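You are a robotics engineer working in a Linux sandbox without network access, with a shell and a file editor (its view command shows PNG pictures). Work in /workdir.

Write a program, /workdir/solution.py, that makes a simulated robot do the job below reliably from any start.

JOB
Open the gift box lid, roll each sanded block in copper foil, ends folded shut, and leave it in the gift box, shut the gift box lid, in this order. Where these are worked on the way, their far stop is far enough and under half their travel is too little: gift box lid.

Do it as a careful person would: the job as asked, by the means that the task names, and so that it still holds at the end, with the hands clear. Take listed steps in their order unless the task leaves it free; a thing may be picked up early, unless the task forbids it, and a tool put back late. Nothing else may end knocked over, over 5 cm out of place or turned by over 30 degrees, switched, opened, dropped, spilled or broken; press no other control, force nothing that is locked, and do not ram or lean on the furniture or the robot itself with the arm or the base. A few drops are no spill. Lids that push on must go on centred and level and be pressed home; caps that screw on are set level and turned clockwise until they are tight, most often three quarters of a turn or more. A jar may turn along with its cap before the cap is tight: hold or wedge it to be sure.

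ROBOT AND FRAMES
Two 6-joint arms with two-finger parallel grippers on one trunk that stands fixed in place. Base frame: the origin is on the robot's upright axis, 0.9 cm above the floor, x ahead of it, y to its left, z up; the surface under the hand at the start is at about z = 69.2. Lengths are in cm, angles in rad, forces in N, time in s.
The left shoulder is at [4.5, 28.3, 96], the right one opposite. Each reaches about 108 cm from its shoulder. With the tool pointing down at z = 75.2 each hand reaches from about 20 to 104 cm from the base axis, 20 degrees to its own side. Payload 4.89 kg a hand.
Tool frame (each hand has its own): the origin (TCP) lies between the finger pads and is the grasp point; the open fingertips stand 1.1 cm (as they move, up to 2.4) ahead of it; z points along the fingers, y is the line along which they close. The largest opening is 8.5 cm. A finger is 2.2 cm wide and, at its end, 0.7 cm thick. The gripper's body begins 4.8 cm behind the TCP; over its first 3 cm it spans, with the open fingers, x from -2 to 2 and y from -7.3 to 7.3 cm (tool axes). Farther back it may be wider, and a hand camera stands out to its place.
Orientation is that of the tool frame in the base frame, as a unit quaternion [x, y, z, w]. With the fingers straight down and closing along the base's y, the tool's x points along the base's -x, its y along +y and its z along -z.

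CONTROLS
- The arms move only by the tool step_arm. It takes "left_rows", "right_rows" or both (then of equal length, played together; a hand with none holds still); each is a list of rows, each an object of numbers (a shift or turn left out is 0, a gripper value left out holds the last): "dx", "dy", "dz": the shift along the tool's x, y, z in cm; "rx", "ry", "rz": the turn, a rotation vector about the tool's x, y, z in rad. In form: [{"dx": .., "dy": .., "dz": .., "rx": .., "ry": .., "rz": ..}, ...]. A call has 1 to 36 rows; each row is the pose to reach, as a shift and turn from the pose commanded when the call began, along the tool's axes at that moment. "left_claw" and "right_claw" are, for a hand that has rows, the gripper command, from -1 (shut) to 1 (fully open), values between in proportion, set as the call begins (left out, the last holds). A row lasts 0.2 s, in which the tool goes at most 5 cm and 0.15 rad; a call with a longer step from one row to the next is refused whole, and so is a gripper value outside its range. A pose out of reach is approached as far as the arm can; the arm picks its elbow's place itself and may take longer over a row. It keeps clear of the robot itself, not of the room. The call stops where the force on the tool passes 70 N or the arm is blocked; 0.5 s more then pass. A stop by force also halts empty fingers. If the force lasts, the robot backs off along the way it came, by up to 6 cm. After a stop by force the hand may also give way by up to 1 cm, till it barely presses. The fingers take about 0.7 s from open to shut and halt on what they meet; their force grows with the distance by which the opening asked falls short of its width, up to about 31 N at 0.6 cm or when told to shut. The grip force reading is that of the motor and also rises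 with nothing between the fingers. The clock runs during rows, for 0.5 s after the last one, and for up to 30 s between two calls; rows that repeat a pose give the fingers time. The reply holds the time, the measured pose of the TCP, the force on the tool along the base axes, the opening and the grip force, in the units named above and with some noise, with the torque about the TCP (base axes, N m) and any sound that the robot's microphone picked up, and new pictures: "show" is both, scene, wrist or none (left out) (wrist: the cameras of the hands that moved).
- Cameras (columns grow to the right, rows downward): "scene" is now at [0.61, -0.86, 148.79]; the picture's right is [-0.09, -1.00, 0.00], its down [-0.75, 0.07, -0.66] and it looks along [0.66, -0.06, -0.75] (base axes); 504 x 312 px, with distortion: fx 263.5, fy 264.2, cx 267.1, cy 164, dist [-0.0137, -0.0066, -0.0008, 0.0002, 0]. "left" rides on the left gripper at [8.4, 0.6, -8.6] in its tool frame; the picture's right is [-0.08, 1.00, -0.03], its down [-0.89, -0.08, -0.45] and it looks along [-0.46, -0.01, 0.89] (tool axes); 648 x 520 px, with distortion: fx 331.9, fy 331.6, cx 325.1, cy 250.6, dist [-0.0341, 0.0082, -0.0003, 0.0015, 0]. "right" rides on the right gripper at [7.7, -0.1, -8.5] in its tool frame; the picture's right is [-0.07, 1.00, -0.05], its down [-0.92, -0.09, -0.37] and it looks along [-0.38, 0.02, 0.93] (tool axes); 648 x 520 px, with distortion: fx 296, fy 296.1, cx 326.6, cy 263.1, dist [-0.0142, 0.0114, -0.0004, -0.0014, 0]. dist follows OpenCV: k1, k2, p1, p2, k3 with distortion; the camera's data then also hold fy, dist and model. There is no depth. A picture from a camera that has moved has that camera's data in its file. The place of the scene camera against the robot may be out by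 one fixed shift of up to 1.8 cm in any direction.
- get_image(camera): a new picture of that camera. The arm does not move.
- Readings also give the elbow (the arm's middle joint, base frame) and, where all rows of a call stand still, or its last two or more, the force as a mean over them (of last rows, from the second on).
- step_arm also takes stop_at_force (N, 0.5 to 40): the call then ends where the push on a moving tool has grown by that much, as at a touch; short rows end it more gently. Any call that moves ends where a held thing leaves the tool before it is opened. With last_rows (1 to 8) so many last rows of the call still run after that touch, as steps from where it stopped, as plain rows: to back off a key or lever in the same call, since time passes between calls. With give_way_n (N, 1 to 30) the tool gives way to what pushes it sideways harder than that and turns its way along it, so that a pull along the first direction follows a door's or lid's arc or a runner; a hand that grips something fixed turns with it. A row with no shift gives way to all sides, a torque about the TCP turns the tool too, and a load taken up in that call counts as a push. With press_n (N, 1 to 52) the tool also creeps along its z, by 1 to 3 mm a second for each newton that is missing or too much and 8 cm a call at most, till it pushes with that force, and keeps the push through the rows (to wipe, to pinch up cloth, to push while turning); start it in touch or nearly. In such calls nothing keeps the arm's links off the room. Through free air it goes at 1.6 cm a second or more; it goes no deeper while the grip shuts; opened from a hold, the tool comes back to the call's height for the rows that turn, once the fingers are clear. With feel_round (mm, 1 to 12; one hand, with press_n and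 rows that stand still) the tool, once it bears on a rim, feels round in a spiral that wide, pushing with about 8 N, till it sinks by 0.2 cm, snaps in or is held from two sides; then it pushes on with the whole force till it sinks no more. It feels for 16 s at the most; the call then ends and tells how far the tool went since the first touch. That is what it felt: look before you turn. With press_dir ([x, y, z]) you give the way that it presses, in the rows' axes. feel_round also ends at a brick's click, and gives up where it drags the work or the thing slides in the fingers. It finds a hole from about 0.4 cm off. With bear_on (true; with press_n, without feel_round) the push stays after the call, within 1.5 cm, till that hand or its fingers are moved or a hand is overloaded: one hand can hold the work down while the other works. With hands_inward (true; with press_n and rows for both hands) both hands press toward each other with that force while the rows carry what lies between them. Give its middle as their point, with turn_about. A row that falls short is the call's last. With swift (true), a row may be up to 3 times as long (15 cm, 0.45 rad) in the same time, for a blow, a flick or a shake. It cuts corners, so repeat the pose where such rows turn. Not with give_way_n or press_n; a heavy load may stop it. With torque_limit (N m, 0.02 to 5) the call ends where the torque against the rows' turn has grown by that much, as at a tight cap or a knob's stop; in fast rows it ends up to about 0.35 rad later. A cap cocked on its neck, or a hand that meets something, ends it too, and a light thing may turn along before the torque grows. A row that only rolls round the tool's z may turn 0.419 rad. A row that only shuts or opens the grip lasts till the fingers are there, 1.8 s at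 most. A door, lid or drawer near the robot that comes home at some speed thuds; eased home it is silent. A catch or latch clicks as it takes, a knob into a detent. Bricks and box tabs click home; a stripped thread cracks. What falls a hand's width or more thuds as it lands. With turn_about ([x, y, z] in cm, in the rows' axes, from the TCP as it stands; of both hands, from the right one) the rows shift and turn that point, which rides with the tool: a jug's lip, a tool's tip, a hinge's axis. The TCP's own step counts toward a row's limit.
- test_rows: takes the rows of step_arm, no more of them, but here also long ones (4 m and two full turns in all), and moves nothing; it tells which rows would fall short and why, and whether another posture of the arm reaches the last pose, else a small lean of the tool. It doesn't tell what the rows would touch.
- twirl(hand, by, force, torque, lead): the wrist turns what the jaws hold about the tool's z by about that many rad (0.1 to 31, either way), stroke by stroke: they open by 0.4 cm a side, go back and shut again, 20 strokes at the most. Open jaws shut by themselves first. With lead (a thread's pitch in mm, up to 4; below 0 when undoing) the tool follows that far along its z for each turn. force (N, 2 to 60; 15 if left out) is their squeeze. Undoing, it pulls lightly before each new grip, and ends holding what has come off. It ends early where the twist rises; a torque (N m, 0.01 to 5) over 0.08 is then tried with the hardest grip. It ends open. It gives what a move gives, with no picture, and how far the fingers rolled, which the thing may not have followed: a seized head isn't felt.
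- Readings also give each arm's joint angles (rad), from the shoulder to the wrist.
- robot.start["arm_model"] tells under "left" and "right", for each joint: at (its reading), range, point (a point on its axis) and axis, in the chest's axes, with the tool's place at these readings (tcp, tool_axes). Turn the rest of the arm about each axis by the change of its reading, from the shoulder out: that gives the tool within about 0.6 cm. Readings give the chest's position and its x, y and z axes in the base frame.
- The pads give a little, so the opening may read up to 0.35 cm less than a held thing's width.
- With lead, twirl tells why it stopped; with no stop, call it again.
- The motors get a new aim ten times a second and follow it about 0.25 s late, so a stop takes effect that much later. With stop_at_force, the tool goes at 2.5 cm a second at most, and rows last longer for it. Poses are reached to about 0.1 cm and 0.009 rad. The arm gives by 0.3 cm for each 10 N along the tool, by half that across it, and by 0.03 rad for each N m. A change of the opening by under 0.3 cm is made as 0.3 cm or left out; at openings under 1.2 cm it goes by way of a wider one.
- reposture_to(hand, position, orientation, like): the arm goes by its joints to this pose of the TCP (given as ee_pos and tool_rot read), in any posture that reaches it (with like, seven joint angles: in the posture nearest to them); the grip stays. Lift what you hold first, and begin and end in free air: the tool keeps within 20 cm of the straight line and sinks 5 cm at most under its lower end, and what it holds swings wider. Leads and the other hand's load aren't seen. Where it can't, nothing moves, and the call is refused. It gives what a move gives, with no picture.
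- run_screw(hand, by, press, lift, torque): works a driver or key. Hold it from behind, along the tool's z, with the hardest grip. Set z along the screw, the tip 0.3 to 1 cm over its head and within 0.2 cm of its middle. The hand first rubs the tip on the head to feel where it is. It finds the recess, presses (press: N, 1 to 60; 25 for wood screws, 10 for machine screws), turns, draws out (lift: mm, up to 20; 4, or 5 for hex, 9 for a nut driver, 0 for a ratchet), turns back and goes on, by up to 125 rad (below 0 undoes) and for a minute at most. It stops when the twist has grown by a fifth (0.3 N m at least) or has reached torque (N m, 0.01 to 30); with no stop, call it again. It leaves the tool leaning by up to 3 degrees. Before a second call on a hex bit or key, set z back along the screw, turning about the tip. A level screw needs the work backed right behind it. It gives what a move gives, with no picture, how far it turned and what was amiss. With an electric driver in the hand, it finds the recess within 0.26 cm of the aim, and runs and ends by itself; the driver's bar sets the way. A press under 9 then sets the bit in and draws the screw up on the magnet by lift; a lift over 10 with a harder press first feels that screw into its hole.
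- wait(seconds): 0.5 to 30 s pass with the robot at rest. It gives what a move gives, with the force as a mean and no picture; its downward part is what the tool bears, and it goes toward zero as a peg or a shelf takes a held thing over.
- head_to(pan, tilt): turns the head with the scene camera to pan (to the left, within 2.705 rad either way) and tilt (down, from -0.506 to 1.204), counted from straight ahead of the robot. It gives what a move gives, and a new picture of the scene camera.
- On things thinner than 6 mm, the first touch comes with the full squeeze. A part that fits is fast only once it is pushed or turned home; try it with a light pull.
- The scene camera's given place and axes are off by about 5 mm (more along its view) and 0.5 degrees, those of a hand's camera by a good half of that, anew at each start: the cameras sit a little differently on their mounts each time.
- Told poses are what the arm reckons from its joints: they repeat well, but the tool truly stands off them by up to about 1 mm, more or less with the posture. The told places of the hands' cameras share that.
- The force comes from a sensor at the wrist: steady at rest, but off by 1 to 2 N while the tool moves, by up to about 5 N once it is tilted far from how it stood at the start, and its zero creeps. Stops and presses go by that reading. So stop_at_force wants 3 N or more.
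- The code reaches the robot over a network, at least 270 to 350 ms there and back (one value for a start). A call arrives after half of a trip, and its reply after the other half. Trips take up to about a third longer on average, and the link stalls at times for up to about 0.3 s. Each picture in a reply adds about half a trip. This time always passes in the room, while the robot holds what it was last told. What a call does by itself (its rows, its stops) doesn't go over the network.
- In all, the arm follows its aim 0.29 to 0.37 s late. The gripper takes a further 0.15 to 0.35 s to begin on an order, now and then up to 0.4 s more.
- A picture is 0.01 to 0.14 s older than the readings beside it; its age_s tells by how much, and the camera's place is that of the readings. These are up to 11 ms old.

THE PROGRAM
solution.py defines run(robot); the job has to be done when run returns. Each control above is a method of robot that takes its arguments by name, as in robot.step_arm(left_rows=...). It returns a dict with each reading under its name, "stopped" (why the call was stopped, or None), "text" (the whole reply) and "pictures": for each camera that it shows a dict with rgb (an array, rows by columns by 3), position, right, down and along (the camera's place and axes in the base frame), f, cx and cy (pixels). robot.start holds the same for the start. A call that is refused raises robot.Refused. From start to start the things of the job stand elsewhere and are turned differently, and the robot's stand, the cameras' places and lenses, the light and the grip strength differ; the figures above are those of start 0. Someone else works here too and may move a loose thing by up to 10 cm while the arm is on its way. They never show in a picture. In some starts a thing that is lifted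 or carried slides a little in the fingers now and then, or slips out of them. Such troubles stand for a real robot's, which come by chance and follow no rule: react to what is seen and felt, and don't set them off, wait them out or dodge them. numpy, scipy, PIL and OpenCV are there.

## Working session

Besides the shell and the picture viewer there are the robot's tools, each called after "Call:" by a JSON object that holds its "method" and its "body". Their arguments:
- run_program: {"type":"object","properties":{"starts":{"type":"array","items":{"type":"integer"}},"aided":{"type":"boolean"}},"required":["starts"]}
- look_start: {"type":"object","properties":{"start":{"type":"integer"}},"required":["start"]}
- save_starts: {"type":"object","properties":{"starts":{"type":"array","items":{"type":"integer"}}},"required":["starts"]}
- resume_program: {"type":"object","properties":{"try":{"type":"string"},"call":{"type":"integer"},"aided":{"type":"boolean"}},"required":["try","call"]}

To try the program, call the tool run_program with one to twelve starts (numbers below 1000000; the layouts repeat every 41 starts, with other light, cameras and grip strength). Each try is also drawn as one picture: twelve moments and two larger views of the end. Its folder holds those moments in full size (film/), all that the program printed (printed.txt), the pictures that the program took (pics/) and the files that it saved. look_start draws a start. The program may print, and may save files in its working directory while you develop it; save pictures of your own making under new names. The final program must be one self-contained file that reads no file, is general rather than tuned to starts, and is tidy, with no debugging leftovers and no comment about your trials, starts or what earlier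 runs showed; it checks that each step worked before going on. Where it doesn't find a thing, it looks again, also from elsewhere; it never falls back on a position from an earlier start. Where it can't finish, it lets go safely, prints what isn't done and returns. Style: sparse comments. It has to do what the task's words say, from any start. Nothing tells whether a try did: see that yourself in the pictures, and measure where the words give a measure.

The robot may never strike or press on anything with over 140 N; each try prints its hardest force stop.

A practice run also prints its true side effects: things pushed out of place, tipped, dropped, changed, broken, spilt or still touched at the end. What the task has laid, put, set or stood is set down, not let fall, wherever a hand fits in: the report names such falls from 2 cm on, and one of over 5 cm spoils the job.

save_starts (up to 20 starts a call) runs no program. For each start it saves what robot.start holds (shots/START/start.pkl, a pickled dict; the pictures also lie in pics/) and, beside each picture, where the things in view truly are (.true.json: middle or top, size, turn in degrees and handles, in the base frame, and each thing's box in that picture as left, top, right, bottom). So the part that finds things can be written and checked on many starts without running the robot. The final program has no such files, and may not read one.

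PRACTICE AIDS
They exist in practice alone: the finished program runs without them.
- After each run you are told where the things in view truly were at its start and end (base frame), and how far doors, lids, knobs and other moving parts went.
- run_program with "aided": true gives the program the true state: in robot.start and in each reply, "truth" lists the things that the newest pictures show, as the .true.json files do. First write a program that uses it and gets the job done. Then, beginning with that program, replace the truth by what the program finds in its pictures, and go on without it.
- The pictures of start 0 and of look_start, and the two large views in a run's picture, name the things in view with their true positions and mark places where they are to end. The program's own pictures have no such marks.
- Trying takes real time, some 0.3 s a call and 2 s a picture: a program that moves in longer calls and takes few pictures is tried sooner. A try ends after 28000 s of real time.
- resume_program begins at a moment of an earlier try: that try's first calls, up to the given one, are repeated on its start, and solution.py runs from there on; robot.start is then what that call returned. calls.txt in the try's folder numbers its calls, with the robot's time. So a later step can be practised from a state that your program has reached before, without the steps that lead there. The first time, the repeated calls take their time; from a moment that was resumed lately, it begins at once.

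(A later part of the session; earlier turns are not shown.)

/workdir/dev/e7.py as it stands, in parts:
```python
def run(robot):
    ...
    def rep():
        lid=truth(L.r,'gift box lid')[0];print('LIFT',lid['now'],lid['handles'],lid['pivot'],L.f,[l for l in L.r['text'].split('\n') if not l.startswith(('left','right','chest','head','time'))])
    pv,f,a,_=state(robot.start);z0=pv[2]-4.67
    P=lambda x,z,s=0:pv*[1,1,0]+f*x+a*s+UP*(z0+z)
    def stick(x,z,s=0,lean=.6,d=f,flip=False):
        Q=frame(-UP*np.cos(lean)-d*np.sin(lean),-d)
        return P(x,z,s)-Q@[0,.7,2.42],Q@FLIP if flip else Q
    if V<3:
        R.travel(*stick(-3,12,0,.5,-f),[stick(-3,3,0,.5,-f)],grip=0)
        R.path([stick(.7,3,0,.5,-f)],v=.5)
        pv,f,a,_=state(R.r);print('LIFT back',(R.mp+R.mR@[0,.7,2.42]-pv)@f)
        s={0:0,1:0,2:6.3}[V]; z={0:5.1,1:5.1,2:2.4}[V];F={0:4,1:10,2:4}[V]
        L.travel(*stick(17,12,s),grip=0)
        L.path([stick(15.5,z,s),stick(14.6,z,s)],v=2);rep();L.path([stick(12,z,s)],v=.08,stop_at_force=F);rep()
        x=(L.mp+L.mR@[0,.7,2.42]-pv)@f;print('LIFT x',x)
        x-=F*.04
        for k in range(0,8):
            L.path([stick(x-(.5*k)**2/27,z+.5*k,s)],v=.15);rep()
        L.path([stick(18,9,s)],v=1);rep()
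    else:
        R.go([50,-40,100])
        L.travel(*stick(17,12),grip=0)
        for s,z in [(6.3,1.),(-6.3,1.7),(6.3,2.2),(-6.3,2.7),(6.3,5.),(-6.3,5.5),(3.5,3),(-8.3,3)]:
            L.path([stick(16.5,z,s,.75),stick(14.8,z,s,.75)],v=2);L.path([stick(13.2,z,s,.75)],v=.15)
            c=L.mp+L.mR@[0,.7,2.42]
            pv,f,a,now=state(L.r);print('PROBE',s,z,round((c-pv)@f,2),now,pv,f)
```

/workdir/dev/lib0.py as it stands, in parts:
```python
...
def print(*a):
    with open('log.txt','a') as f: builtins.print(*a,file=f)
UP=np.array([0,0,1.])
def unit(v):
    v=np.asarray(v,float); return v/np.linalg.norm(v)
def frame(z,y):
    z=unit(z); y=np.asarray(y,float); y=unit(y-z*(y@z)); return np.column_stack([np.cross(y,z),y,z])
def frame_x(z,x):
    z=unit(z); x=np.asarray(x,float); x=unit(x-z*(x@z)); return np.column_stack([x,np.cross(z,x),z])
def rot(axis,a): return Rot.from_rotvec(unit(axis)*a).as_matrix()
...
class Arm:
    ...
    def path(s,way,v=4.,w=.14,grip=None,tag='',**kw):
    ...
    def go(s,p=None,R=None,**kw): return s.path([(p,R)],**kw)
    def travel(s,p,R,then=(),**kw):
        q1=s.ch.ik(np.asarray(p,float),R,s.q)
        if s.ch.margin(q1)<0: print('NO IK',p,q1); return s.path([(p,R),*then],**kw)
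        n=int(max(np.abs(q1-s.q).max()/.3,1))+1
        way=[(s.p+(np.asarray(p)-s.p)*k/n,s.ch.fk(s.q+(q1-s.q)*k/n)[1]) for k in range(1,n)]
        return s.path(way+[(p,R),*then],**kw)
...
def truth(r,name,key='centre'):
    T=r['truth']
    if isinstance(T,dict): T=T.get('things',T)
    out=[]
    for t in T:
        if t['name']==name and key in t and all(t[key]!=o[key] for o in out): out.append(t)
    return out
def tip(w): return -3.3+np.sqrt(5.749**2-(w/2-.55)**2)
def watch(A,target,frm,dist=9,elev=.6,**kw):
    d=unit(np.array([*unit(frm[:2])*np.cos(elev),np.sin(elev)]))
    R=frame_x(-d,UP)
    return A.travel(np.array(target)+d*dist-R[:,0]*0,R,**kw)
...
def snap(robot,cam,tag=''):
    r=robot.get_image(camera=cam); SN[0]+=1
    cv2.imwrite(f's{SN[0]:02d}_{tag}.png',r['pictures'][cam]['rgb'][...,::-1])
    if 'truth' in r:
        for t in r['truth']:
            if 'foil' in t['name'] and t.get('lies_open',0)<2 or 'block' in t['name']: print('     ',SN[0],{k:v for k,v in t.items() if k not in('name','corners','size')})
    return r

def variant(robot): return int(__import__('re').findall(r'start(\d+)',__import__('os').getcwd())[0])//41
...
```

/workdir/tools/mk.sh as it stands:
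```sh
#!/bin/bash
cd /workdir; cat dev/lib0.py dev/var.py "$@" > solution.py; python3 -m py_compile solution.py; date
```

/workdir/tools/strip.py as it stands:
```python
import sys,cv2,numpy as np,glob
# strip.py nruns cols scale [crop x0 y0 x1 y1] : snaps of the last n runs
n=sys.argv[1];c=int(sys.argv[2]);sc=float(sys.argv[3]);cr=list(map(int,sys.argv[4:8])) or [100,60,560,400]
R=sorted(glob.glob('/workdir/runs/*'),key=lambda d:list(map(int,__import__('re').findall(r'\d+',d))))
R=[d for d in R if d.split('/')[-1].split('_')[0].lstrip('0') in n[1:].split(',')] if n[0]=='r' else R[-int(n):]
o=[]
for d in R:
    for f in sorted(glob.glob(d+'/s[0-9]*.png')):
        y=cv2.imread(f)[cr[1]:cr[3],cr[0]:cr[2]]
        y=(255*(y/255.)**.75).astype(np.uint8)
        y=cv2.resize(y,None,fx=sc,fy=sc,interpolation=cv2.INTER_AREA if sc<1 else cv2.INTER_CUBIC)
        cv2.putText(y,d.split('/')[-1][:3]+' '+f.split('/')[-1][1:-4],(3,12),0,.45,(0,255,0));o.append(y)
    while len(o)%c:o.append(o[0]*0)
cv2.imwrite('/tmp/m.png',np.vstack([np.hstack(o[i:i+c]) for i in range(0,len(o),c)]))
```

Call:
{"method": "run_program", "body": {"starts": [20,61,102,143], "aided": true}}

```text
start 20: the program ran to its end; ended at 35 s after 14 calls; force stops 0; side effects: none; picture: runs/012_start20/film.png
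truly, at the start (base frame, cm): gift box lid middle [71.9, 6.6, 75.3], turned to -0.0 degrees (shut 0.0, open 175.0); gift box top [72.0, 6.6, 70.2], turned -83.0 degrees; copper foil sheet middle [49.5, 20.6, 70.0], its own corners [[40.7, 29.8, 70.2], [41.3, 10.8, 70.2], [58.2, 11.4, 70.2], [57.6, 30.4, 70.2]], 100% lying open; copper foil sheet middle [50.3, -2.4, 70.0], its own corners [[41.5, 6.9, 70.2], [42.1, -12.1, 70.2], [59.1, -11.6, 70.2], [58.4, 7.4, 70.2]], 100% lying open; sanded block middle [55.8, 35.5, 70.8], turned -14.0 degrees; sanded block middle [65.9, -14.5, 70.8], turned 0.0 degrees
truly, at the end (base frame, cm): gift box lid middle [73.7, 6.8, 75.3], turned to -0.0 degrees (shut 0.0, open 175.0); gift box top [73.8, 6.9, 70.2], turned -83.0 degrees; copper foil sheet middle [49.5, 20.6, 70.0], its own corners [[40.7, 29.8, 70.2], [41.3, 10.8, 70.2], [58.2, 11.4, 70.2], [57.6, 30.4, 70.2]], 100% lying open; copper foil sheet middle [50.3, -2.4, 70.0], its own corners [[41.5, 6.9, 70.2], [42.1, -12.1, 70.2], [59.1, -11.6, 70.2], [58.4, 7.4, 70.2]], 100% lying open; sanded block middle [55.8, 35.5, 70.8], turned -14.0 degrees; sanded block middle [65.9, -14.5, 70.8], turned 0.0 degrees; gift box middle [73.6, 6.8, 72.3], turned -83.0 degrees
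truly, parts that move: gift box lid turns from 0 (shut) to 175 (open) degrees: -0 at the start, -0 to -0 on the way, -0 at the end

start 61: the program ran to its end; ended at 35 s after 14 calls; force stops 0; side effects: none; picture: runs/012_start61/film.png
truly, at the start (base frame, cm): gift box lid middle [71.9, 6.6, 75.3], turned to -0.0 degrees (shut 0.0, open 175.0); gift box top [72.0, 6.6, 70.2], turned -83.0 degrees; copper foil sheet middle [49.5, 20.6, 70.0], its own corners [[40.7, 29.8, 70.2], [41.3, 10.8, 70.2], [58.2, 11.4, 70.2], [57.6, 30.4, 70.2]], 100% lying open; copper foil sheet middle [50.3, -2.4, 70.0], its own corners [[41.5, 6.9, 70.2], [42.1, -12.1, 70.2], [59.1, -11.6, 70.2], [58.4, 7.4, 70.2]], 100% lying open; sanded block middle [55.8, 35.5, 70.8], turned -14.0 degrees; sanded block middle [65.9, -14.5, 70.8], turned 0.0 degrees; gift box middle [71.8, 6.6, 72.3], turned -83.0 degrees
truly, at the end (base frame, cm): gift box lid middle [74.0, 6.9, 75.3], turned to -0.0 degrees (shut 0.0, open 175.0); gift box top [74.1, 6.9, 70.2], turned -82.0 degrees; copper foil sheet middle [49.5, 20.6, 70.0], its own corners [[40.7, 29.8, 70.2], [41.3, 10.8, 70.2], [58.2, 11.4, 70.2], [57.6, 30.4, 70.2]], 100% lying open; copper foil sheet middle [50.3, -2.4, 70.0], its own corners [[41.5, 6.9, 70.2], [42.1, -12.1, 70.2], [59.1, -11.6, 70.2], [58.4, 7.4, 70.2]], 100% lying open; sanded block middle [55.8, 35.5, 70.8], turned -14.0 degrees; sanded block middle [65.9, -14.5, 70.8], turned 0.0 degrees; gift box middle [73.9, 6.9, 72.3], turned -82.0 degrees
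truly, parts that move: gift box lid turns from 0 (shut) to 175 (open) degrees: -0 at the start, -0 to -0 on the way, -0 at the end

start 102: the program ran to its end; ended at 34 s after 14 calls; force stops 0; side effects: none; picture: runs/012_start102/film.png
truly, at the start (base frame, cm): gift box lid middle [71.9, 6.6, 75.3], turned to -0.0 degrees (shut 0.0, open 175.0); gift box top [72.0, 6.6, 70.2], turned -83.0 degrees; copper foil sheet middle [49.5, 20.6, 70.0], its own corners [[40.7, 29.8, 70.2], [41.3, 10.8, 70.2], [58.2, 11.4, 70.2], [57.6, 30.4, 70.2]], 100% lying open; copper foil sheet middle [50.3, -2.4, 70.0], its own corners [[41.5, 6.9, 70.2], [42.1, -12.1, 70.2], [59.1, -11.6, 70.2], [58.4, 7.4, 70.2]], 100% lying open; sanded block middle [55.8, 35.5, 70.8], turned -14.0 degrees; sanded block middle [65.9, -14.5, 70.8], turned 0.0 degrees
truly, at the end (base frame, cm): gift box lid middle [73.9, 6.6, 75.3], turned to -0.0 degrees (shut 0.0, open 175.0); gift box top [74.0, 6.6, 70.2], turned -89.0 degrees; copper foil sheet middle [49.5, 20.6, 70.0], its own corners [[40.7, 29.8, 70.2], [41.3, 10.8, 70.2], [58.2, 11.4, 70.2], [57.6, 30.4, 70.2]], 100% lying open; copper foil sheet middle [50.3, -2.4, 70.0], its own corners [[41.5, 6.9, 70.2], [42.1, -12.1, 70.2], [59.1, -11.6, 70.2], [58.4, 7.4, 70.2]], 100% lying open; sanded block middle [55.8, 35.5, 70.8], turned -14.0 degrees; sanded block middle [65.9, -14.5, 70.8], turned 0.0 degrees; gift box middle [73.8, 6.6, 72.3], turned -89.0 degrees
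truly, parts that move: gift box lid turns from 0 (shut) to 175 (open) degrees: -0 at the start, -0 to -0 on the way, -0 at the end

start 143: the program ran to its end; ended at 54 s after 18 calls; force stops 0; side effects: none; picture: runs/012_start143/film.png
truly, at the start (base frame, cm): gift box lid middle [71.9, 6.6, 75.3], turned to -0.0 degrees (shut 0.0, open 175.0); gift box top [72.0, 6.6, 70.2], turned -83.0 degrees; copper foil sheet middle [49.5, 20.6, 70.0], its own corners [[40.7, 29.8, 70.2], [41.3, 10.8, 70.2], [58.2, 11.4, 70.2], [57.6, 30.4, 70.2]], 100% lying open; copper foil sheet middle [50.3, -2.4, 70.0], its own corners [[41.5, 6.9, 70.2], [42.1, -12.1, 70.2], [59.1, -11.6, 70.2], [58.4, 7.4, 70.2]], 100% lying open; sanded block middle [55.8, 35.5, 70.8], turned -14.0 degrees; sanded block middle [65.9, -14.5, 70.8], turned 0.0 degrees; gift box middle [71.8, 6.6, 72.3], turned -83.0 degrees
truly, at the end (base frame, cm): gift box lid middle [73.7, 6.9, 75.3], turned to -0.0 degrees (shut 0.0, open 175.0); copper foil sheet middle [49.5, 20.6, 70.0], its own corners [[40.7, 29.8, 70.2], [41.3, 10.8, 70.2], [58.2, 11.4, 70.2], [57.6, 30.4, 70.2]], 100% lying open; copper foil sheet middle [50.3, -2.4, 70.0], its own corners [[41.5, 6.9, 70.2], [42.1, -12.1, 70.2], [59.1, -11.6, 70.2], [58.4, 7.4, 70.2]], 100% lying open; sanded block middle [55.8, 35.5, 70.8], turned -14.0 degrees; sanded block middle [65.9, -14.5, 70.8], turned 0.0 degrees; gift box middle [73.6, 6.9, 72.3], turned -83.0 degrees
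truly, parts that move: gift box lid turns from 0 (shut) to 175 (open) degrees: -0 at the start, -0 to -0 on the way, -0 at the end
```

```bash
cd /workdir; for s in 20 61 102 143; do grep -hE 'PROBE|LIFT|ound' runs/012_start$s/log.txt | cut -c1-130; echo; done
```

```text
LIFT back 5.5681650910374865
LIFT -0.0 [[65.2, 5.7, 75.0]] [78.9, 7.5, 74.6] [-1.7 -0.5  1.8] []
LIFT -0.0 [[66.8, 5.9, 75.0]] [80.4, 7.7, 74.6] [-2.1 -0.6  1.6] []
LIFT x 11.986541653210073
LIFT -0.0 [[67.0, 6.0, 75.0]] [80.7, 7.8, 74.6] [-2.  -0.7  1.7] []
LIFT -0.0 [[67.0, 6.0, 75.0]] [80.7, 7.8, 74.6] [-1.6 -1.3  1. ] []
LIFT -0.0 [[67.0, 6.0, 75.0]] [80.7, 7.8, 74.6] [-1.3 -0.1  1.5] []
LIFT -0.0 [[67.0, 6.0, 75.0]] [80.7, 7.8, 74.6] [-1.4 -0.7  1.5] []
LIFT -0.0 [[67.0, 6.0, 75.0]] [80.7, 7.8, 74.6] [-1.6 -1.1  1.2] []
LIFT -0.0 [[67.0, 6.0, 75.0]] [80.7, 7.8, 74.6] [-1.5 -1.   1.4] []
LIFT -0.0 [[67.0, 6.0, 75.0]] [80.7, 7.8, 74.6] [-1.7 -1.1  1.7] []
LIFT -0.0 [[67.0, 6.0, 75.0]] [80.7, 7.8, 74.6] [-1.8 -0.8  1.4] []
LIFT -0.0 [[67.0, 6.0, 75.0]] [80.7, 7.8, 74.6] [-1.2 -0.6  1.9] []

LIFT back 5.437509500022745
LIFT -0.0 [[65.2, 5.7, 75.0]] [78.9, 7.5, 74.6] [ 3.6  1.7 -2.8] []
LIFT -0.0 [[66.9, 6.0, 75.0]] [80.6, 7.8, 74.6] [ 3.7  1.4 -2.1] []
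LIFT x 11.93556478217928
LIFT -0.0 [[67.3, 6.0, 75.0]] [81.0, 7.9, 74.6] [ 3.6  1.5 -2.5] []
LIFT -0.0 [[67.3, 6.0, 75.0]] [81.0, 7.9, 74.6] [ 4.   1.1 -2.8] []
LIFT -0.0 [[67.3, 6.0, 75.0]] [81.0, 7.9, 74.6] [ 4.6  1.  -2.6] []
LIFT -0.0 [[67.3, 6.0, 75.0]] [81.0, 7.9, 74.6] [ 4.2  1.6 -2.9] []
LIFT -0.0 [[67.3, 6.0, 75.0]] [81.0, 7.9, 74.6] [ 4.   1.5 -2.7] []
LIFT -0.0 [[67.3, 6.0, 75.0]] [81.0, 7.9, 74.6] [ 3.9  1.2 -3.3] []
LIFT -0.0 [[67.3, 6.0, 75.0]] [81.0, 7.9, 74.6] [ 3.9  1.4 -2.9] []
LIFT -0.0 [[67.3, 6.0, 75.0]] [81.0, 7.9, 74.6] [ 4.1  1.2 -2.5] []
LIFT -0.0 [[67.3, 6.0, 75.0]] [81.0, 7.9, 74.6] [ 4.   1.3 -2.7] []

LIFT back 5.486274104086419
LIFT -0.0 [[65.2, 5.7, 75.0]] [78.9, 7.5, 74.6] [-0.4 -0.7  0.7] []
LIFT -0.0 [[66.9, 6.3, 75.0]] [80.7, 6.9, 74.6] [-1.4 -0.9  1.1] []
LIFT x 11.893101038720586
LIFT -0.0 [[67.0, 6.4, 75.0]] [80.8, 6.8, 74.6] [-1.1 -1.4  1.2] []
LIFT -0.0 [[67.1, 6.4, 75.0]] [80.9, 6.8, 74.6] [-0.9 -1.1  0.7] []
LIFT -0.0 [[67.1, 6.4, 75.0]] [80.9, 6.8, 74.6] [-0.4 -0.6  0.5] []
LIFT -0.0 [[67.1, 6.5, 75.0]] [80.9, 6.7, 74.6] [-1.1 -0.7  0.9] []
LIFT -0.0 [[67.1, 6.5, 75.0]] [80.9, 6.7, 74.6] [-0.7 -1.2  0.2] []
LIFT -0.0 [[67.1, 6.5, 75.0]] [80.9, 6.7, 74.6] [-0.5 -1.2  0.5] []
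LIFT -0.0 [[67.1, 6.5, 75.0]] [80.9, 6.7, 74.6] [-0.7 -1.3  0.4] []
LIFT -0.0 [[67.1, 6.5, 75.0]] [80.9, 6.7, 74.6] [-0.8 -0.9  0.3] []
LIFT -0.0 [[67.1, 6.5, 75.0]] [80.9, 6.7, 74.6] [-0.7 -1.3  0.3] []

PROBE 6.3 1.0 13.27 -0.0 [78.9  7.5 74.6] [-0.99148835 -0.13019544  0.        ]
PROBE -6.3 1.7 13.23 -0.0 [78.9  7.6 74.6] [-0.99148835 -0.13019544  0.        ]
PROBE 6.3 2.2 13.68 -0.0 [79.3  7.5 74.6] [-0.99273378 -0.12033137  0.        ]
PROBE -6.3 2.7 13.94 -0.0 [79.8  7.8 74.6] [-0.9887155  -0.14980538  0.        ]
PROBE 6.3 5.0 13.88 -0.0 [80.3  7.6 74.6] [-0.99273378 -0.12033137  0.        ]
PROBE -6.3 5.5 13.52 -0.0 [80.5  7.7 74.6] [-0.99148835 -0.13019544  0.        ]
PROBE 3.5 3 13.34 -0.0 [80.6  7.7 74.6] [-0.99273378 -0.12033137  0.        ]
PROBE -8.3 3 13.34 -0.0 [80.6  7.8 74.6] [-0.99148835 -0.13019544  0.        ]
```

```bash
cd /workdir; grep -h -A1 'NO IK\|TEXT' runs/012_start20/log.txt | cut -c1-400 | head -5; python3 - <<'E'
s=open('dev/e7.py').read()
s=s.replace("""        R.travel(*stick(-3,12,0,.5,-f),[stick(-3,3,0,.5,-f)],grip=0)
        R.path([stick(.7,3,0,.5,-f)],v=.5)""","""        R.travel(P(-3,14),frame_x(-UP,f),[(P(-3,4),None)])
        R.go(P(-.9,4),v=.5)""")
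i=s.index("        L.travel(*stick(17,12),grip=0)")
s=s[:i]+"""        L.travel(*stick(17,12,6.3,1.05),grip=0)
        L.path([stick(16.5,1.8,6.3,1.05),stick(14.5,1.8,6.3,1.05)],v=2);L.path([stick(13.1,1.8,6.3,1.05)],v=.2);rep()
        for k in range(1,9):
            L.path([stick(13.1,1.8+.4*k,6.3,1.05)],v=.15);rep()
        L.path([stick(18,5,6.3,1.05)],v=1);rep()
"""
open('dev/e7.py','w').write(s)
E
tools/mk.sh dev/e7.py
```

```text
NO IK [83.63387857  8.12162042 83.71815192] None
   TEXT ['right hand out of reach, approached as far as the arm can: row 10 (row 10: joint 3 at its end (1 is at the shoulder); short by 2.3 cm and 0.087 rad)', "right joints allow a turn about the tool's z of: [3.84, -2.094]"]
[3.0] right  p=[75.36  2.19 91.24] err=[-8.27 -5.93 16.52] f=[-1.4  0.9  1.1] w=0.0 gf=31.3 stop= 
   TEXT ['right hand out of reach, approached as far as the arm can: row 3 (row 3: joint 3 at its end (1 is at the shoulder); short by 0.6 cm and 0.017 rad)', "right joints allow a turn about the tool's z of: [3.84, -2.094]"]
[4.6] right  p=[75.42  2.39 90.29] err=[-4.55 -5.25 15.57] f=[-1.7  0.7  1.3] w=0.0 gf=31.3 stop= 
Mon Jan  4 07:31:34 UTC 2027
```

Call:
{"method": "run_program", "body": {"starts": [20,61,102,143], "aided": true}}

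```text
start 20: the program ran to its end; ended at 34 s after 14 calls; force stops 0; side effects: none; picture: runs/013_start20/film.png
truly, at the start (base frame, cm): gift box lid middle [71.9, 6.6, 75.3], turned to -0.0 degrees (shut 0.0, open 175.0); gift box top [72.0, 6.6, 70.2], turned -83.0 degrees; copper foil sheet middle [49.5, 20.6, 70.0], its own corners [[40.7, 29.8, 70.2], [41.3, 10.8, 70.2], [58.2, 11.4, 70.2], [57.6, 30.4, 70.2]], 100% lying open; copper foil sheet middle [50.3, -2.4, 70.0], its own corners [[41.5, 6.9, 70.2], [42.1, -12.1, 70.2], [59.1, -11.6, 70.2], [58.4, 7.4, 70.2]], 100% lying open; sanded block middle [55.8, 35.5, 70.8], turned -14.0 degrees; sanded block middle [65.9, -14.5, 70.8], turned 0.0 degrees
truly, at the end (base frame, cm): gift box lid middle [70.9, 6.6, 75.3], turned to -0.0 degrees (shut 0.0, open 175.0); gift box top [71.0, 6.6, 70.2], turned -83.0 degrees; copper foil sheet middle [49.5, 20.6, 70.0], its own corners [[40.7, 29.8, 70.2], [41.3, 10.8, 70.2], [58.2, 11.4, 70.2], [57.6, 30.4, 70.2]], 100% lying open; copper foil sheet middle [50.3, -2.4, 70.0], its own corners [[41.5, 6.9, 70.2], [42.1, -12.1, 70.2], [59.1, -11.6, 70.2], [58.4, 7.4, 70.2]], 100% lying open; sanded block middle [55.8, 35.5, 70.8], turned -14.0 degrees; gift box middle [70.8, 6.5, 72.3], turned -83.0 degrees
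truly, parts that move: gift box lid turns from 0 (shut) to 175 (open) degrees: -0 at the start, -0 to -0 on the way, -0 at the end

start 61: the program ran to its end; ended at 34 s after 14 calls; force stops 0; side effects: none; picture: runs/013_start61/film.png
truly, at the start (base frame, cm): gift box lid middle [71.9, 6.6, 75.3], turned to -0.0 degrees (shut 0.0, open 175.0); gift box top [72.0, 6.6, 70.2], turned -83.0 degrees; copper foil sheet middle [49.5, 20.6, 70.0], its own corners [[40.7, 29.8, 70.2], [41.3, 10.8, 70.2], [58.2, 11.4, 70.2], [57.6, 30.4, 70.2]], 100% lying open; copper foil sheet middle [50.3, -2.4, 70.0], its own corners [[41.5, 6.9, 70.2], [42.1, -12.1, 70.2], [59.1, -11.6, 70.2], [58.4, 7.4, 70.2]], 100% lying open; sanded block middle [55.8, 35.5, 70.8], turned -14.0 degrees; sanded block middle [65.9, -14.5, 70.8], turned 0.0 degrees; gift box middle [71.8, 6.6, 72.3], turned -83.0 degrees
truly, at the end (base frame, cm): gift box lid middle [71.2, 6.5, 75.3], turned to -0.0 degrees (shut 0.0, open 175.0); gift box top [71.3, 6.5, 70.2], turned -82.0 degrees; copper foil sheet middle [49.5, 20.6, 70.0], its own corners [[40.7, 29.8, 70.2], [41.3, 10.8, 70.2], [58.2, 11.4, 70.2], [57.6, 30.4, 70.2]], 100% lying open; copper foil sheet middle [50.3, -2.4, 70.0], its own corners [[41.5, 6.9, 70.2], [42.1, -12.1, 70.2], [59.1, -11.6, 70.2], [58.4, 7.4, 70.2]], 100% lying open; sanded block middle [55.8, 35.5, 70.8], turned -14.0 degrees; sanded block middle [65.9, -14.5, 70.8], turned 0.0 degrees; gift box middle [71.1, 6.5, 72.3], turned -82.0 degrees
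truly, parts that move: gift box lid turns from 0 (shut) to 175 (open) degrees: -0 at the start, -0 to -0 on the way, -0 at the end

start 102: the program ran to its end; ended at 32 s after 14 calls; force stops 0; side effects: none; picture: runs/013_start102/film.png
truly, at the start (base frame, cm): gift box lid middle [71.9, 6.6, 75.3], turned to -0.0 degrees (shut 0.0, open 175.0); gift box top [72.0, 6.6, 70.2], turned -83.0 degrees; copper foil sheet middle [49.5, 20.6, 70.0], its own corners [[40.7, 29.8, 70.2], [41.3, 10.8, 70.2], [58.2, 11.4, 70.2], [57.6, 30.4, 70.2]], 100% lying open; copper foil sheet middle [50.3, -2.4, 70.0], its own corners [[41.5, 6.9, 70.2], [42.1, -12.1, 70.2], [59.1, -11.6, 70.2], [58.4, 7.4, 70.2]], 100% lying open; sanded block middle [55.8, 35.5, 70.8], turned -14.0 degrees; sanded block middle [65.9, -14.5, 70.8], turned 0.0 degrees
truly, at the end (base frame, cm): gift box lid middle [71.2, 6.6, 75.3], turned to -0.0 degrees (shut 0.0, open 175.0); gift box top [71.3, 6.6, 70.2], turned -84.0 degrees; copper foil sheet middle [49.5, 20.6, 70.0], its own corners [[40.7, 29.8, 70.2], [41.3, 10.8, 70.2], [58.2, 11.4, 70.2], [57.6, 30.4, 70.2]], 100% lying open; copper foil sheet middle [50.3, -2.4, 70.0], its own corners [[41.5, 6.9, 70.2], [42.1, -12.1, 70.2], [59.1, -11.6, 70.2], [58.4, 7.4, 70.2]], 100% lying open; sanded block middle [55.8, 35.5, 70.8], turned -14.0 degrees; gift box middle [71.1, 6.6, 72.3], turned -84.0 degrees
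truly, parts that move: gift box lid turns from 0 (shut) to 175 (open) degrees: -0 at the start, -0 to -0 on the way, -0 at the end

start 143: the program ran to its end; ended at 30 s after 13 calls; force stops 0; side effects: none; picture: runs/013_start143/film.png
truly, at the start (base frame, cm): gift box lid middle [71.9, 6.6, 75.3], turned to -0.0 degrees (shut 0.0, open 175.0); gift box top [72.0, 6.6, 70.2], turned -83.0 degrees; copper foil sheet middle [49.5, 20.6, 70.0], its own corners [[40.7, 29.8, 70.2], [41.3, 10.8, 70.2], [58.2, 11.4, 70.2], [57.6, 30.4, 70.2]], 100% lying open; copper foil sheet middle [50.3, -2.4, 70.0], its own corners [[41.5, 6.9, 70.2], [42.1, -12.1, 70.2], [59.1, -11.6, 70.2], [58.4, 7.4, 70.2]], 100% lying open; sanded block middle [55.8, 35.5, 70.8], turned -14.0 degrees; sanded block middle [65.9, -14.5, 70.8], turned 0.0 degrees; gift box middle [71.8, 6.6, 72.3], turned -83.0 degrees
truly, at the end (base frame, cm): gift box lid middle [72.7, 6.7, 75.3], turned to -0.0 degrees (shut 0.0, open 175.0); gift box top [72.8, 6.7, 70.2], turned -85.0 degrees; copper foil sheet middle [50.5, 20.7, 70.0], its own corners [[41.8, 30.0, 70.2], [42.3, 11.0, 70.2], [59.3, 11.5, 70.2], [58.8, 30.5, 70.2]], 100% lying open; copper foil sheet middle [50.3, -2.4, 70.0], its own corners [[41.5, 6.9, 70.2], [42.1, -12.1, 70.2], [59.1, -11.6, 70.2], [58.4, 7.4, 70.2]], 100% lying open; sanded block middle [55.8, 35.5, 70.8], turned -14.0 degrees; sanded block middle [65.9, -14.5, 70.8], turned 0.0 degrees; gift box middle [72.6, 6.7, 72.3], turned -85.0 degrees
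truly, parts that move: gift box lid turns from 0 (shut) to 175 (open) degrees: -0 at the start, -0 to -0 on the way, -0 at the end
```

```bash
cd /workdir; for s in 20 61 102 143; do grep -hE 'PROBE|LIFT|ound' runs/013_start$s/log.txt | cut -c1-130; echo; done
```

```text
LIFT back -1.0575870492697248
LIFT -0.0 [[65.0, 5.7, 75.0]] [78.7, 7.5, 74.6] [-1.1 -0.2  1.6] []
LIFT 0.0 [[65.1, 5.7, 75.0]] [78.8, 7.5, 74.6] [-2.5 -0.9  1.4] ["stopped in row 18 (left hand): the force on the tool changed by 
LIFT x 13.445027254522937
LIFT -0.0 [[65.2, 5.7, 75.0]] [78.8, 7.5, 74.6] [-4.1 -1.5  1.7] []
LIFT 0.0 [[65.2, 5.7, 75.5]] [78.8, 7.5, 74.6] [-5.1 -1.5  1.2] []
LIFT 0.0 [[65.2, 5.7, 76.0]] [78.8, 7.5, 74.6] [-4.8 -1.3  1.1] []
LIFT 0.0 [[65.2, 5.7, 76.6]] [78.8, 7.5, 74.6] [-4.7 -0.9  0.9] []
LIFT 0.0 [[65.3, 5.8, 77.0]] [78.8, 7.5, 74.6] [-5.  -1.5  1.4] []
LIFT 0.0 [[65.4, 5.7, 77.5]] [78.7, 7.5, 74.6] [-4.1 -1.4  0.8] []
LIFT 0.0 [[65.5, 5.8, 78.1]] [78.7, 7.5, 74.6] [-4.4 -1.2  1.5] []
LIFT 0.0 [[65.6, 5.8, 78.6]] [78.7, 7.5, 74.6] [-4.7 -1.3  1.8] []
LIFT -0.0 [[64.2, 5.7, 75.0]] [77.9, 7.5, 74.6] [-1.2 -0.8  1.3] []

LIFT back -1.1083425824255169
LIFT -0.0 [[65.0, 5.7, 75.0]] [78.7, 7.5, 74.6] [ 4.1  1.2 -2.4] []
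LIFT 0.0 [[65.4, 5.7, 75.0]] [79.0, 7.5, 74.7] [ 1.2  1.  -2.8] ["stopped in row 24 (left hand): the force on the tool changed by 
LIFT x 13.251006498957222
LIFT -0.0 [[65.5, 5.7, 75.0]] [79.2, 7.5, 74.7] [-3.6 -1.  -2. ] []
LIFT 0.0 [[65.5, 5.8, 75.4]] [79.2, 7.5, 74.7] [-2.9 -0.2 -3.2] []
LIFT 0.0 [[65.5, 5.7, 75.9]] [79.1, 7.4, 74.7] [-2.5 -0.1 -3.1] []
LIFT 0.0 [[65.5, 5.7, 76.5]] [79.1, 7.4, 74.7] [-2.7  0.4 -2.9] []
LIFT 0.0 [[65.6, 5.8, 77.0]] [79.1, 7.4, 74.7] [-2.8 -0.2 -2.1] []
LIFT 0.0 [[65.7, 5.8, 77.5]] [79.1, 7.4, 74.6] [-3.  -0.7 -1.9] []
LIFT 0.0 [[65.8, 5.8, 78.1]] [79.0, 7.4, 74.6] [-2.6 -0.2 -1.8] []
LIFT 0.0 [[65.9, 5.8, 78.6]] [79.0, 7.4, 74.6] [-3.6 -0.4 -1. ] []
LIFT -0.0 [[64.4, 5.6, 75.0]] [78.1, 7.5, 74.6] [ 4.5  1.4 -2.4] []

LIFT back -1.0724475770370978
LIFT -0.0 [[65.0, 5.7, 75.0]] [78.7, 7.5, 74.6] [-0.7 -0.8  1. ] []
LIFT 0.0 [[65.1, 5.7, 75.0]] [78.8, 7.4, 74.6] [-1.  -0.8  0.8] ["stopped in row 12 (left hand): the force on the tool changed by 
LIFT x 13.94027525669548
LIFT 0.0 [[65.2, 5.8, 75.0]] [78.9, 7.4, 74.6] [-3.4 -1.   0.3] []
LIFT 0.0 [[65.2, 5.8, 75.5]] [78.9, 7.4, 74.7] [-4.4 -1.5 -0.1] []
LIFT 0.0 [[65.3, 5.8, 76.0]] [78.9, 7.4, 74.6] [-5.5 -1.1 -0.1] []
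LIFT 0.0 [[65.3, 5.8, 76.4]] [78.9, 7.4, 74.6] [-5.7 -1.8  0.6] []
LIFT 0.0 [[65.4, 5.8, 77.0]] [78.9, 7.4, 74.6] [-6.9 -0.8  0.1] []
LIFT 0.0 [[65.5, 5.8, 77.4]] [78.9, 7.4, 74.6] [-7.8 -1.9  0.2] []
LIFT 0.0 [[65.6, 5.8, 77.8]] [79.0, 7.3, 74.6] [-9.7 -1.   1. ] []
LIFT 0.0 [[65.8, 5.8, 78.4]] [78.9, 7.3, 74.5] [-10.   -0.4   1.5] []
LIFT -0.0 [[64.4, 5.9, 75.0]] [78.2, 7.3, 74.6] [ 0.3 -1.   0.3] []

LIFT -0.0 [[65.2, 5.7, 75.0]] [78.9, 7.5, 74.6] [ 0.9 -0.6 -1.4] ['the left forearm leant on something, up to 74 N', 'hardest pres
LIFT 0.0 [[65.3, 5.8, 75.0]] [79.0, 7.5, 74.6] [ 1.  -0.4 -1.2] ['the left forearm leant on something, up to 73 N', 'hardest press
LIFT 0.0 [[65.5, 5.9, 75.0]] [79.2, 7.5, 74.6] [ 1.3 -0.4 -1.6] ['the left forearm leant on something, up to 68 N', 'hardest press
LIFT -0.0 [[65.7, 6.0, 75.0]] [79.4, 7.4, 74.6] [ 1.1 -0.6 -1.1] ['hardest press of base, trunk or arm so far: 69 N', 'stops so fa
LIFT -0.0 [[65.7, 6.0, 75.0]] [79.4, 7.4, 74.6] [ 1.6 -0.8 -1.2] ['hardest press of base, trunk or arm so far: 69 N', 'stops so fa
LIFT -0.0 [[66.0, 6.2, 75.0]] [79.7, 7.3, 74.6] [ 1.5 -0.7 -1.3] ['hardest press of base, trunk or arm so far: 69 N', 'stops so fa
LIFT -0.0 [[66.0, 6.2, 75.0]] [79.7, 7.3, 74.6] [ 1.2 -0.7 -1.3] ['hardest press of base, trunk or arm so far: 69 N', 'stops so fa
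LIFT -0.0 [[66.0, 6.2, 75.0]] [79.7, 7.3, 74.6] [ 1.6 -0.5 -1.2] ['hardest press of base, trunk or arm so far: 69 N', 'stops so fa
LIFT -0.0 [[66.0, 6.2, 75.0]] [79.7, 7.3, 74.6] [ 2.3 -0.7 -1.1] ['hardest press of base, trunk or arm so far: 69 N', 'stops so fa
LIFT -0.0 [[66.0, 6.2, 75.0]] [79.7, 7.3, 74.6] [ 2.2 -0.3 -0.9] ['hardest press of base, trunk or arm so far: 69 N', 'stops so fa
```

```bash
cd /workdir
cat > dev/e8.py <<'E'
def run(robot):
    V=variant(robot)
    L=Arm(robot,'left');R=Arm(robot,'right')
    def state(r):
        lid=truth(r,'gift box lid')[0]
        h=np.array(lid['handles'][0]);pv=np.array(lid['pivot']);ax=unit(lid['axis']);f=np.cross(UP,ax)
        return pv,f,np.cross(f,UP),lid['now']
    def rep():
        lid=truth(L.r,'gift box lid')[0];print('LIFT',lid['now'],lid['handles'][0],lid['pivot'],L.f,L.r['left_ft_torque'],L.w,[l[:60] for l in L.r['text'].split('\n') if not l.startswith(('left','right','chest','head','time'))])
    pv,f,a,_=state(robot.start);z0=pv[2]-4.67
    P=lambda x,z,s=0:pv*[1,1,0]+f*x+a*s+UP*(z0+z)
    if V<2:
        R.travel(P(-3,14,3),frame_x(-UP,f),[(P(-3,4,3),None)])
        R.go(P(-.9,4,3),v=.5)
        pv,f,a,_=state(R.r)
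        def fork(A,B):
            y=unit(A-B);Q=frame(np.cross(y,np.cross(-UP-f*.3,y)),y);w=3.3
            return (A+B)/2-Q@[-1.1*np.sign(Q[:,0]@f),0,tip(w)],Q
        A=P(14,3.6,6.3);B=P(13.3,2.9,2.4)
        L.travel(*fork(A+f*2+UP*8,B+f*2+UP*8),[fork(A+f*2,B+f*2),fork(A+f*.3,B+f*.3)],grip=3.3,v=3)
        d=[.7,1.3][V]
        L.path([fork(A-f*d,B-f*d)],v=.2);rep()
        for k in range(1,7):
            L.path([fork(A-f*d+UP*.25*k,B-f*d)],v=.15,w=.03);rep()
        A=A+UP*1.5
        for k in range(1,3):
            L.path([fork(A-f*d+UP*k,B-f*d+UP*k+f*.8)],v=.15,w=.05);rep()
        L.go(L.p+f*3,v=.5);rep()
    else:
        watch(R,P(14,4,6),f*.6-a,dist=10,elev=.5)
        yaw=.35
        def grip(roll,out=0,up=0):
            y=a*np.cos(yaw)-f*np.sin(yaw);Q=frame(-UP,y);Q=rot(np.cross(UP,y),roll)@Q
            sx=np.sign(Q[:,0]@f);w=4.4
            return P(11.9+out,2.4+up,9.7)-Q@[-1.1*sx,w/2,tip(w)],Q
        r0=[.25,.15][V-2]
        L.travel(*grip(r0,2,8),[grip(r0,2)],grip=6,v=3)
        L.path([grip(r0,-.1)],v=.3);rep();snap(robot,'right')
        L.grip(0);rep();snap(robot,'right')
        for k in range(1,6):
            L.path([grip(r0+.07*k,-.1)],w=.03);rep()
        snap(robot,'right')
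        L.grip(6);rep()
E
tools/mk.sh dev/e8.py
```

```text
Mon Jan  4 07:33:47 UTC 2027
```

Call:
{"method": "run_program", "body": {"starts": [20,61,102,143], "aided": true}}

```text
start 20: the program ran to its end; ended at 29 s after 13 calls; force stops 0; side effects: none; picture: runs/014_start20/film.png
truly, at the start (base frame, cm): gift box lid middle [71.9, 6.6, 75.3], turned to -0.0 degrees (shut 0.0, open 175.0); gift box top [72.0, 6.6, 70.2], turned -83.0 degrees; copper foil sheet middle [49.5, 20.6, 70.0], its own corners [[40.7, 29.8, 70.2], [41.3, 10.8, 70.2], [58.2, 11.4, 70.2], [57.6, 30.4, 70.2]], 100% lying open; copper foil sheet middle [50.3, -2.4, 70.0], its own corners [[41.5, 6.9, 70.2], [42.1, -12.1, 70.2], [59.1, -11.6, 70.2], [58.4, 7.4, 70.2]], 100% lying open; sanded block middle [55.8, 35.5, 70.8], turned -14.0 degrees; sanded block middle [65.9, -14.5, 70.8], turned 0.0 degrees
truly, at the end (base frame, cm): gift box lid middle [71.4, 6.6, 75.3], turned to -0.0 degrees (shut 0.0, open 175.0); gift box top [71.5, 6.6, 70.2], turned -84.0 degrees; copper foil sheet middle [49.5, 20.6, 70.0], its own corners [[40.7, 29.8, 70.2], [41.3, 10.8, 70.2], [58.2, 11.4, 70.2], [57.6, 30.4, 70.2]], 100% lying open; copper foil sheet middle [50.3, -2.4, 70.0], its own corners [[41.5, 6.9, 70.2], [42.1, -12.1, 70.2], [59.1, -11.6, 70.2], [58.4, 7.4, 70.2]], 100% lying open; sanded block middle [55.8, 35.5, 70.8], turned -14.0 degrees; gift box middle [71.3, 6.6, 72.3], turned -84.0 degrees
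truly, parts that move: gift box lid turns from 0 (shut) to 175 (open) degrees: -0 at the start, -0 to -0 on the way, -0 at the end

start 61: the program ran to its end; ended at 28 s after 13 calls; force stops 0; side effects: none; picture: runs/014_start61/film.png
truly, at the start (base frame, cm): gift box lid middle [71.9, 6.6, 75.3], turned to -0.0 degrees (shut 0.0, open 175.0); gift box top [72.0, 6.6, 70.2], turned -83.0 degrees; copper foil sheet middle [49.5, 20.6, 70.0], its own corners [[40.7, 29.8, 70.2], [41.3, 10.8, 70.2], [58.2, 11.4, 70.2], [57.6, 30.4, 70.2]], 100% lying open; copper foil sheet middle [50.3, -2.4, 70.0], its own corners [[41.5, 6.9, 70.2], [42.1, -12.1, 70.2], [59.1, -11.6, 70.2], [58.4, 7.4, 70.2]], 100% lying open; sanded block middle [55.8, 35.5, 70.8], turned -14.0 degrees; sanded block middle [65.9, -14.5, 70.8], turned 0.0 degrees; gift box middle [71.8, 6.6, 72.3], turned -83.0 degrees
truly, at the end (base frame, cm): gift box lid middle [71.3, 6.5, 75.3], turned to -0.0 degrees (shut 0.0, open 175.0); gift box top [71.4, 6.5, 70.2], turned -84.0 degrees; copper foil sheet middle [49.5, 20.6, 70.0], its own corners [[40.7, 29.8, 70.2], [41.3, 10.8, 70.2], [58.2, 11.4, 70.2], [57.6, 30.4, 70.2]], 100% lying open; copper foil sheet middle [50.3, -2.4, 70.0], its own corners [[41.5, 6.9, 70.2], [42.1, -12.1, 70.2], [59.1, -11.6, 70.2], [58.4, 7.4, 70.2]], 100% lying open; sanded block middle [55.8, 35.5, 70.8], turned -14.0 degrees; sanded block middle [65.9, -14.5, 70.8], turned 0.0 degrees; gift box middle [71.2, 6.5, 72.3], turned -84.0 degrees
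truly, parts that move: gift box lid turns from 0 (shut) to 175 (open) degrees: -0 at the start, -0 to 0.1 on the way, -0 at the end

start 102: the program ran to its end; ended at 25 s after 13 calls; force stops 0; side effects: none; picture: runs/014_start102/film.png
truly, at the start (base frame, cm): gift box lid middle [71.9, 6.6, 75.3], turned to -0.0 degrees (shut 0.0, open 175.0); gift box top [72.0, 6.6, 70.2], turned -83.0 degrees; copper foil sheet middle [49.5, 20.6, 70.0], its own corners [[40.7, 29.8, 70.2], [41.3, 10.8, 70.2], [58.2, 11.4, 70.2], [57.6, 30.4, 70.2]], 100% lying open; copper foil sheet middle [50.3, -2.4, 70.0], its own corners [[41.5, 6.9, 70.2], [42.1, -12.1, 70.2], [59.1, -11.6, 70.2], [58.4, 7.4, 70.2]], 100% lying open; sanded block middle [55.8, 35.5, 70.8], turned -14.0 degrees; sanded block middle [65.9, -14.5, 70.8], turned 0.0 degrees
truly, at the end (base frame, cm): gift box lid middle [73.0, 6.8, 75.3], turned to -0.0 degrees (shut 0.0, open 175.0); gift box top [73.1, 6.9, 70.2], turned -81.0 degrees; copper foil sheet middle [49.5, 20.6, 70.0], its own corners [[40.7, 29.8, 70.2], [41.3, 10.8, 70.2], [58.2, 11.4, 70.2], [57.6, 30.4, 70.2]], 100% lying open; copper foil sheet middle [50.3, -2.4, 70.0], its own corners [[41.5, 6.9, 70.2], [42.1, -12.1, 70.2], [59.1, -11.6, 70.2], [58.4, 7.4, 70.2]], 100% lying open; sanded block middle [55.8, 35.5, 70.8], turned -14.0 degrees; sanded block middle [65.9, -14.5, 70.8], turned 0.0 degrees; gift box middle [72.9, 6.8, 72.3], turned -81.0 degrees
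truly, parts that move: gift box lid turns from 0 (shut) to 175 (open) degrees: -0 at the start, -0 to -0 on the way, -0 at the end

start 143: the program ran to its end; ended at 26 s after 13 calls; force stops 0; side effects: none; picture: runs/014_start143/film.png
truly, at the start (base frame, cm): gift box lid middle [71.9, 6.6, 75.3], turned to -0.0 degrees (shut 0.0, open 175.0); gift box top [72.0, 6.6, 70.2], turned -83.0 degrees; copper foil sheet middle [49.5, 20.6, 70.0], its own corners [[40.7, 29.8, 70.2], [41.3, 10.8, 70.2], [58.2, 11.4, 70.2], [57.6, 30.4, 70.2]], 100% lying open; copper foil sheet middle [50.3, -2.4, 70.0], its own corners [[41.5, 6.9, 70.2], [42.1, -12.1, 70.2], [59.1, -11.6, 70.2], [58.4, 7.4, 70.2]], 100% lying open; sanded block middle [55.8, 35.5, 70.8], turned -14.0 degrees; sanded block middle [65.9, -14.5, 70.8], turned 0.0 degrees; gift box middle [71.8, 6.6, 72.3], turned -83.0 degrees
truly, at the end (base frame, cm): gift box lid middle [72.6, 6.7, 75.3], turned to -0.0 degrees (shut 0.0, open 175.0); gift box top [72.7, 6.8, 70.2], turned -83.0 degrees; copper foil sheet middle [49.5, 20.6, 70.0], its own corners [[40.7, 29.8, 70.2], [41.3, 10.8, 70.2], [58.2, 11.4, 70.2], [57.6, 30.4, 70.2]], 100% lying open; copper foil sheet middle [50.3, -2.4, 70.0], its own corners [[41.5, 6.9, 70.2], [42.1, -12.1, 70.2], [59.1, -11.6, 70.2], [58.4, 7.4, 70.2]], 100% lying open; sanded block middle [55.8, 35.5, 70.8], turned -14.0 degrees; sanded block middle [65.9, -14.5, 70.8], turned 0.0 degrees; gift box middle [72.5, 6.7, 72.3], turned -83.0 degrees
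truly, parts that move: gift box lid turns from 0 (shut) to 175 (open) degrees: -0 at the start, -0 to -0 on the way, -0 at the end
```

```bash
cd /workdir; for s in 20 61 102 143; do grep -hE 'PROBE|LIFT' runs/014_start$s/log.txt | cut -c5-170; echo; done; python3 tools/strip.py 2 3 1.1
```

```text
 -0.0 [65.4, 5.7, 75.0] [79.1, 7.5, 74.8] [-14.4  -1.8   3.1] [-0.02, 0.2, -0.08] 3.33 []
 0.0 [65.4, 5.7, 75.0] [79.1, 7.5, 74.8] [-12.   -1.5   1.1] [-0.12, 0.13, 0.03] 3.33 []
 0.0 [65.4, 5.7, 75.0] [79.1, 7.4, 74.8] [-14.   -1.3  -0.6] [-0.18, 0.11, 0.05] 3.28 []
 0.0 [65.4, 5.8, 75.0] [79.1, 7.5, 74.8] [-11.9  -1.7  -0.7] [-0.14, 0.13, 0.06] 3.28 []
 0.0 [65.4, 5.7, 75.1] [79.1, 7.4, 74.8] [-13.   -2.1  -1.5] [-0.06, 0.12, 0.14] 3.28 []
 0.0 [65.4, 5.7, 75.2] [79.1, 7.4, 74.8] [-13.5  -1.1  -1.2] [-0.16, 0.13, 0.16] 3.28 []
 0.0 [65.5, 5.7, 75.4] [79.1, 7.4, 74.8] [-13.4  -1.9  -1.5] [-0.09, 0.19, 0.22] 3.28 []
 0.0 [65.4, 5.8, 76.5] [79.0, 7.4, 74.7] [-11.4  -0.9   0.2] [-0.01, 0.07, 0.29] 3.33 []
 0.0 [65.5, 5.8, 77.5] [78.9, 7.4, 74.6] [-11.2  -1.5   0.4] [0.08, -0.08, 0.17] 3.33 []
 -0.0 [64.6, 5.8, 75.0] [78.3, 7.4, 74.6] [-0.9 -0.6  0.6] [0.05, -0.03, -0.04] 3.28 []

 -0.0 [65.6, 5.7, 75.0] [79.3, 7.3, 75.0] [-23.3  -3.6   1.8] [-0.13, 0.63, -0.05] 3.37 []
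 0.0 [65.6, 5.7, 75.0] [79.3, 7.3, 75.0] [-21.1  -3.2  -0.8] [-0.41, 0.49, 0.07] 3.37 []
 0.1 [65.6, 5.8, 75.0] [79.3, 7.3, 75.0] [-21.2  -2.7  -3. ] [-0.41, 0.5, 0.17] 3.37 []
 0.0 [65.6, 5.8, 75.1] [79.3, 7.3, 75.0] [-20.4  -2.2  -3.8] [-0.32, 0.51, 0.25] 3.33 []
 0.1 [65.6, 5.8, 75.2] [79.3, 7.3, 75.0] [-21.3  -1.9  -4.3] [-0.4, 0.5, 0.26] 3.33 []
 0.0 [65.7, 5.7, 75.4] [79.4, 7.3, 75.0] [-22.4  -1.   -3.6] [-0.36, 0.45, 0.41] 3.37 []
 0.0 [65.6, 5.7, 75.5] [79.4, 7.3, 74.9] [-22.2  -1.3  -3.5] [-0.38, 0.39, 0.36] 3.37 []
 0.0 [65.7, 5.8, 76.7] [79.3, 7.2, 74.8] [-20.9  -1.   -1.8] [-0.06, 0.34, 0.68] 3.33 []
 0.0 [65.8, 5.8, 77.8] [79.2, 7.2, 74.6] [-20.4  -0.9   0.6] [-0.07, 0.3, 0.64] 3.33 []
 -0.0 [64.5, 5.8, 75.0] [78.2, 7.3, 74.6] [ 2.5  1.3 -1.4] [-0.08, 0.25, 0.14] 3.29 []

 0.0 [65.5, 5.9, 75.0] [79.3, 7.4, 74.6] [0.6 0.6 0.3] [-0.09, 0.11, -0.02] 6.05 []
 -0.0 [65.6, 6.1, 75.0] [79.3, 7.5, 74.6] [-0.7  0.8  4.6] [0.13, 0.04, -0.04] 5.47 []
 -0.0 [65.7, 6.3, 75.7] [79.4, 7.8, 75.3] [-0.8 -0.2  3.3] [0.14, -0.18, -0.02] 5.47 []
 -0.0 [65.8, 6.6, 76.4] [79.5, 8.2, 76.0] [-1.   0.3  3.3] [0.06, -0.19, 0.01] 5.47 []
 -0.0 [65.8, 6.9, 77.0] [79.5, 8.7, 76.7] [ 0.  -0.9  2.3] [0.09, -0.18, -0.1] 5.45 []
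 -0.0 [66.1, 7.3, 77.8] [79.7, 9.4, 77.4] [ 0.8 -0.4  3.4] [0.07, -0.17, -0.05] 5.45 []
 -0.0 [66.1, 7.7, 78.3] [79.7, 10.0, 78.0] [-0.8 -0.5  2.9] [0.09, -0.24, -0.07] 5.45 []
 -0.0 [66.3, 5.8, 75.0] [79.9, 7.9, 74.6] [0.4 0.4 0.1] [-0.08, 0.02, 0.01] 6.0 []

 -0.0 [65.4, 5.8, 75.0] [79.1, 7.5, 74.6] [-1.6 -0.4  0.5] [0.06, -0.18, 0.0] 6.04 []
 -0.0 [65.4, 6.0, 75.0] [79.1, 7.5, 74.6] [-2.2 -0.6  2.8] [0.07, -0.21, 0.06] 5.34 []
 -0.0 [65.4, 6.3, 75.8] [79.1, 7.8, 75.4] [-1.7 -0.7  1.9] [0.24, -0.32, -0.06] 5.3 []
 -0.0 [65.5, 6.5, 76.5] [79.2, 8.2, 76.1] [-2.3 -0.1  2.9] [0.17, -0.3, 0.04] 5.3 []
 -0.0 [65.6, 6.8, 77.2] [79.3, 8.6, 76.8] [-1.9 -0.5  2.3] [0.19, -0.33, -0.01] 5.26 []
 -0.0 [65.8, 7.2, 77.9] [79.4, 9.1, 77.5] [-2.4 -1.   2.6] [0.26, -0.33, 0.01] 5.26 []
 -0.0 [65.8, 7.7, 78.5] [79.5, 9.7, 78.1] [-2.1 -1.2  1.3] [0.25, -0.32, 0.01] 5.26 []
 -0.0 [65.9, 6.0, 75.0] [79.6, 7.6, 74.6] [-1.4 -1.2  0.4] [0.19, -0.18, 0.04] 6.04 []
```

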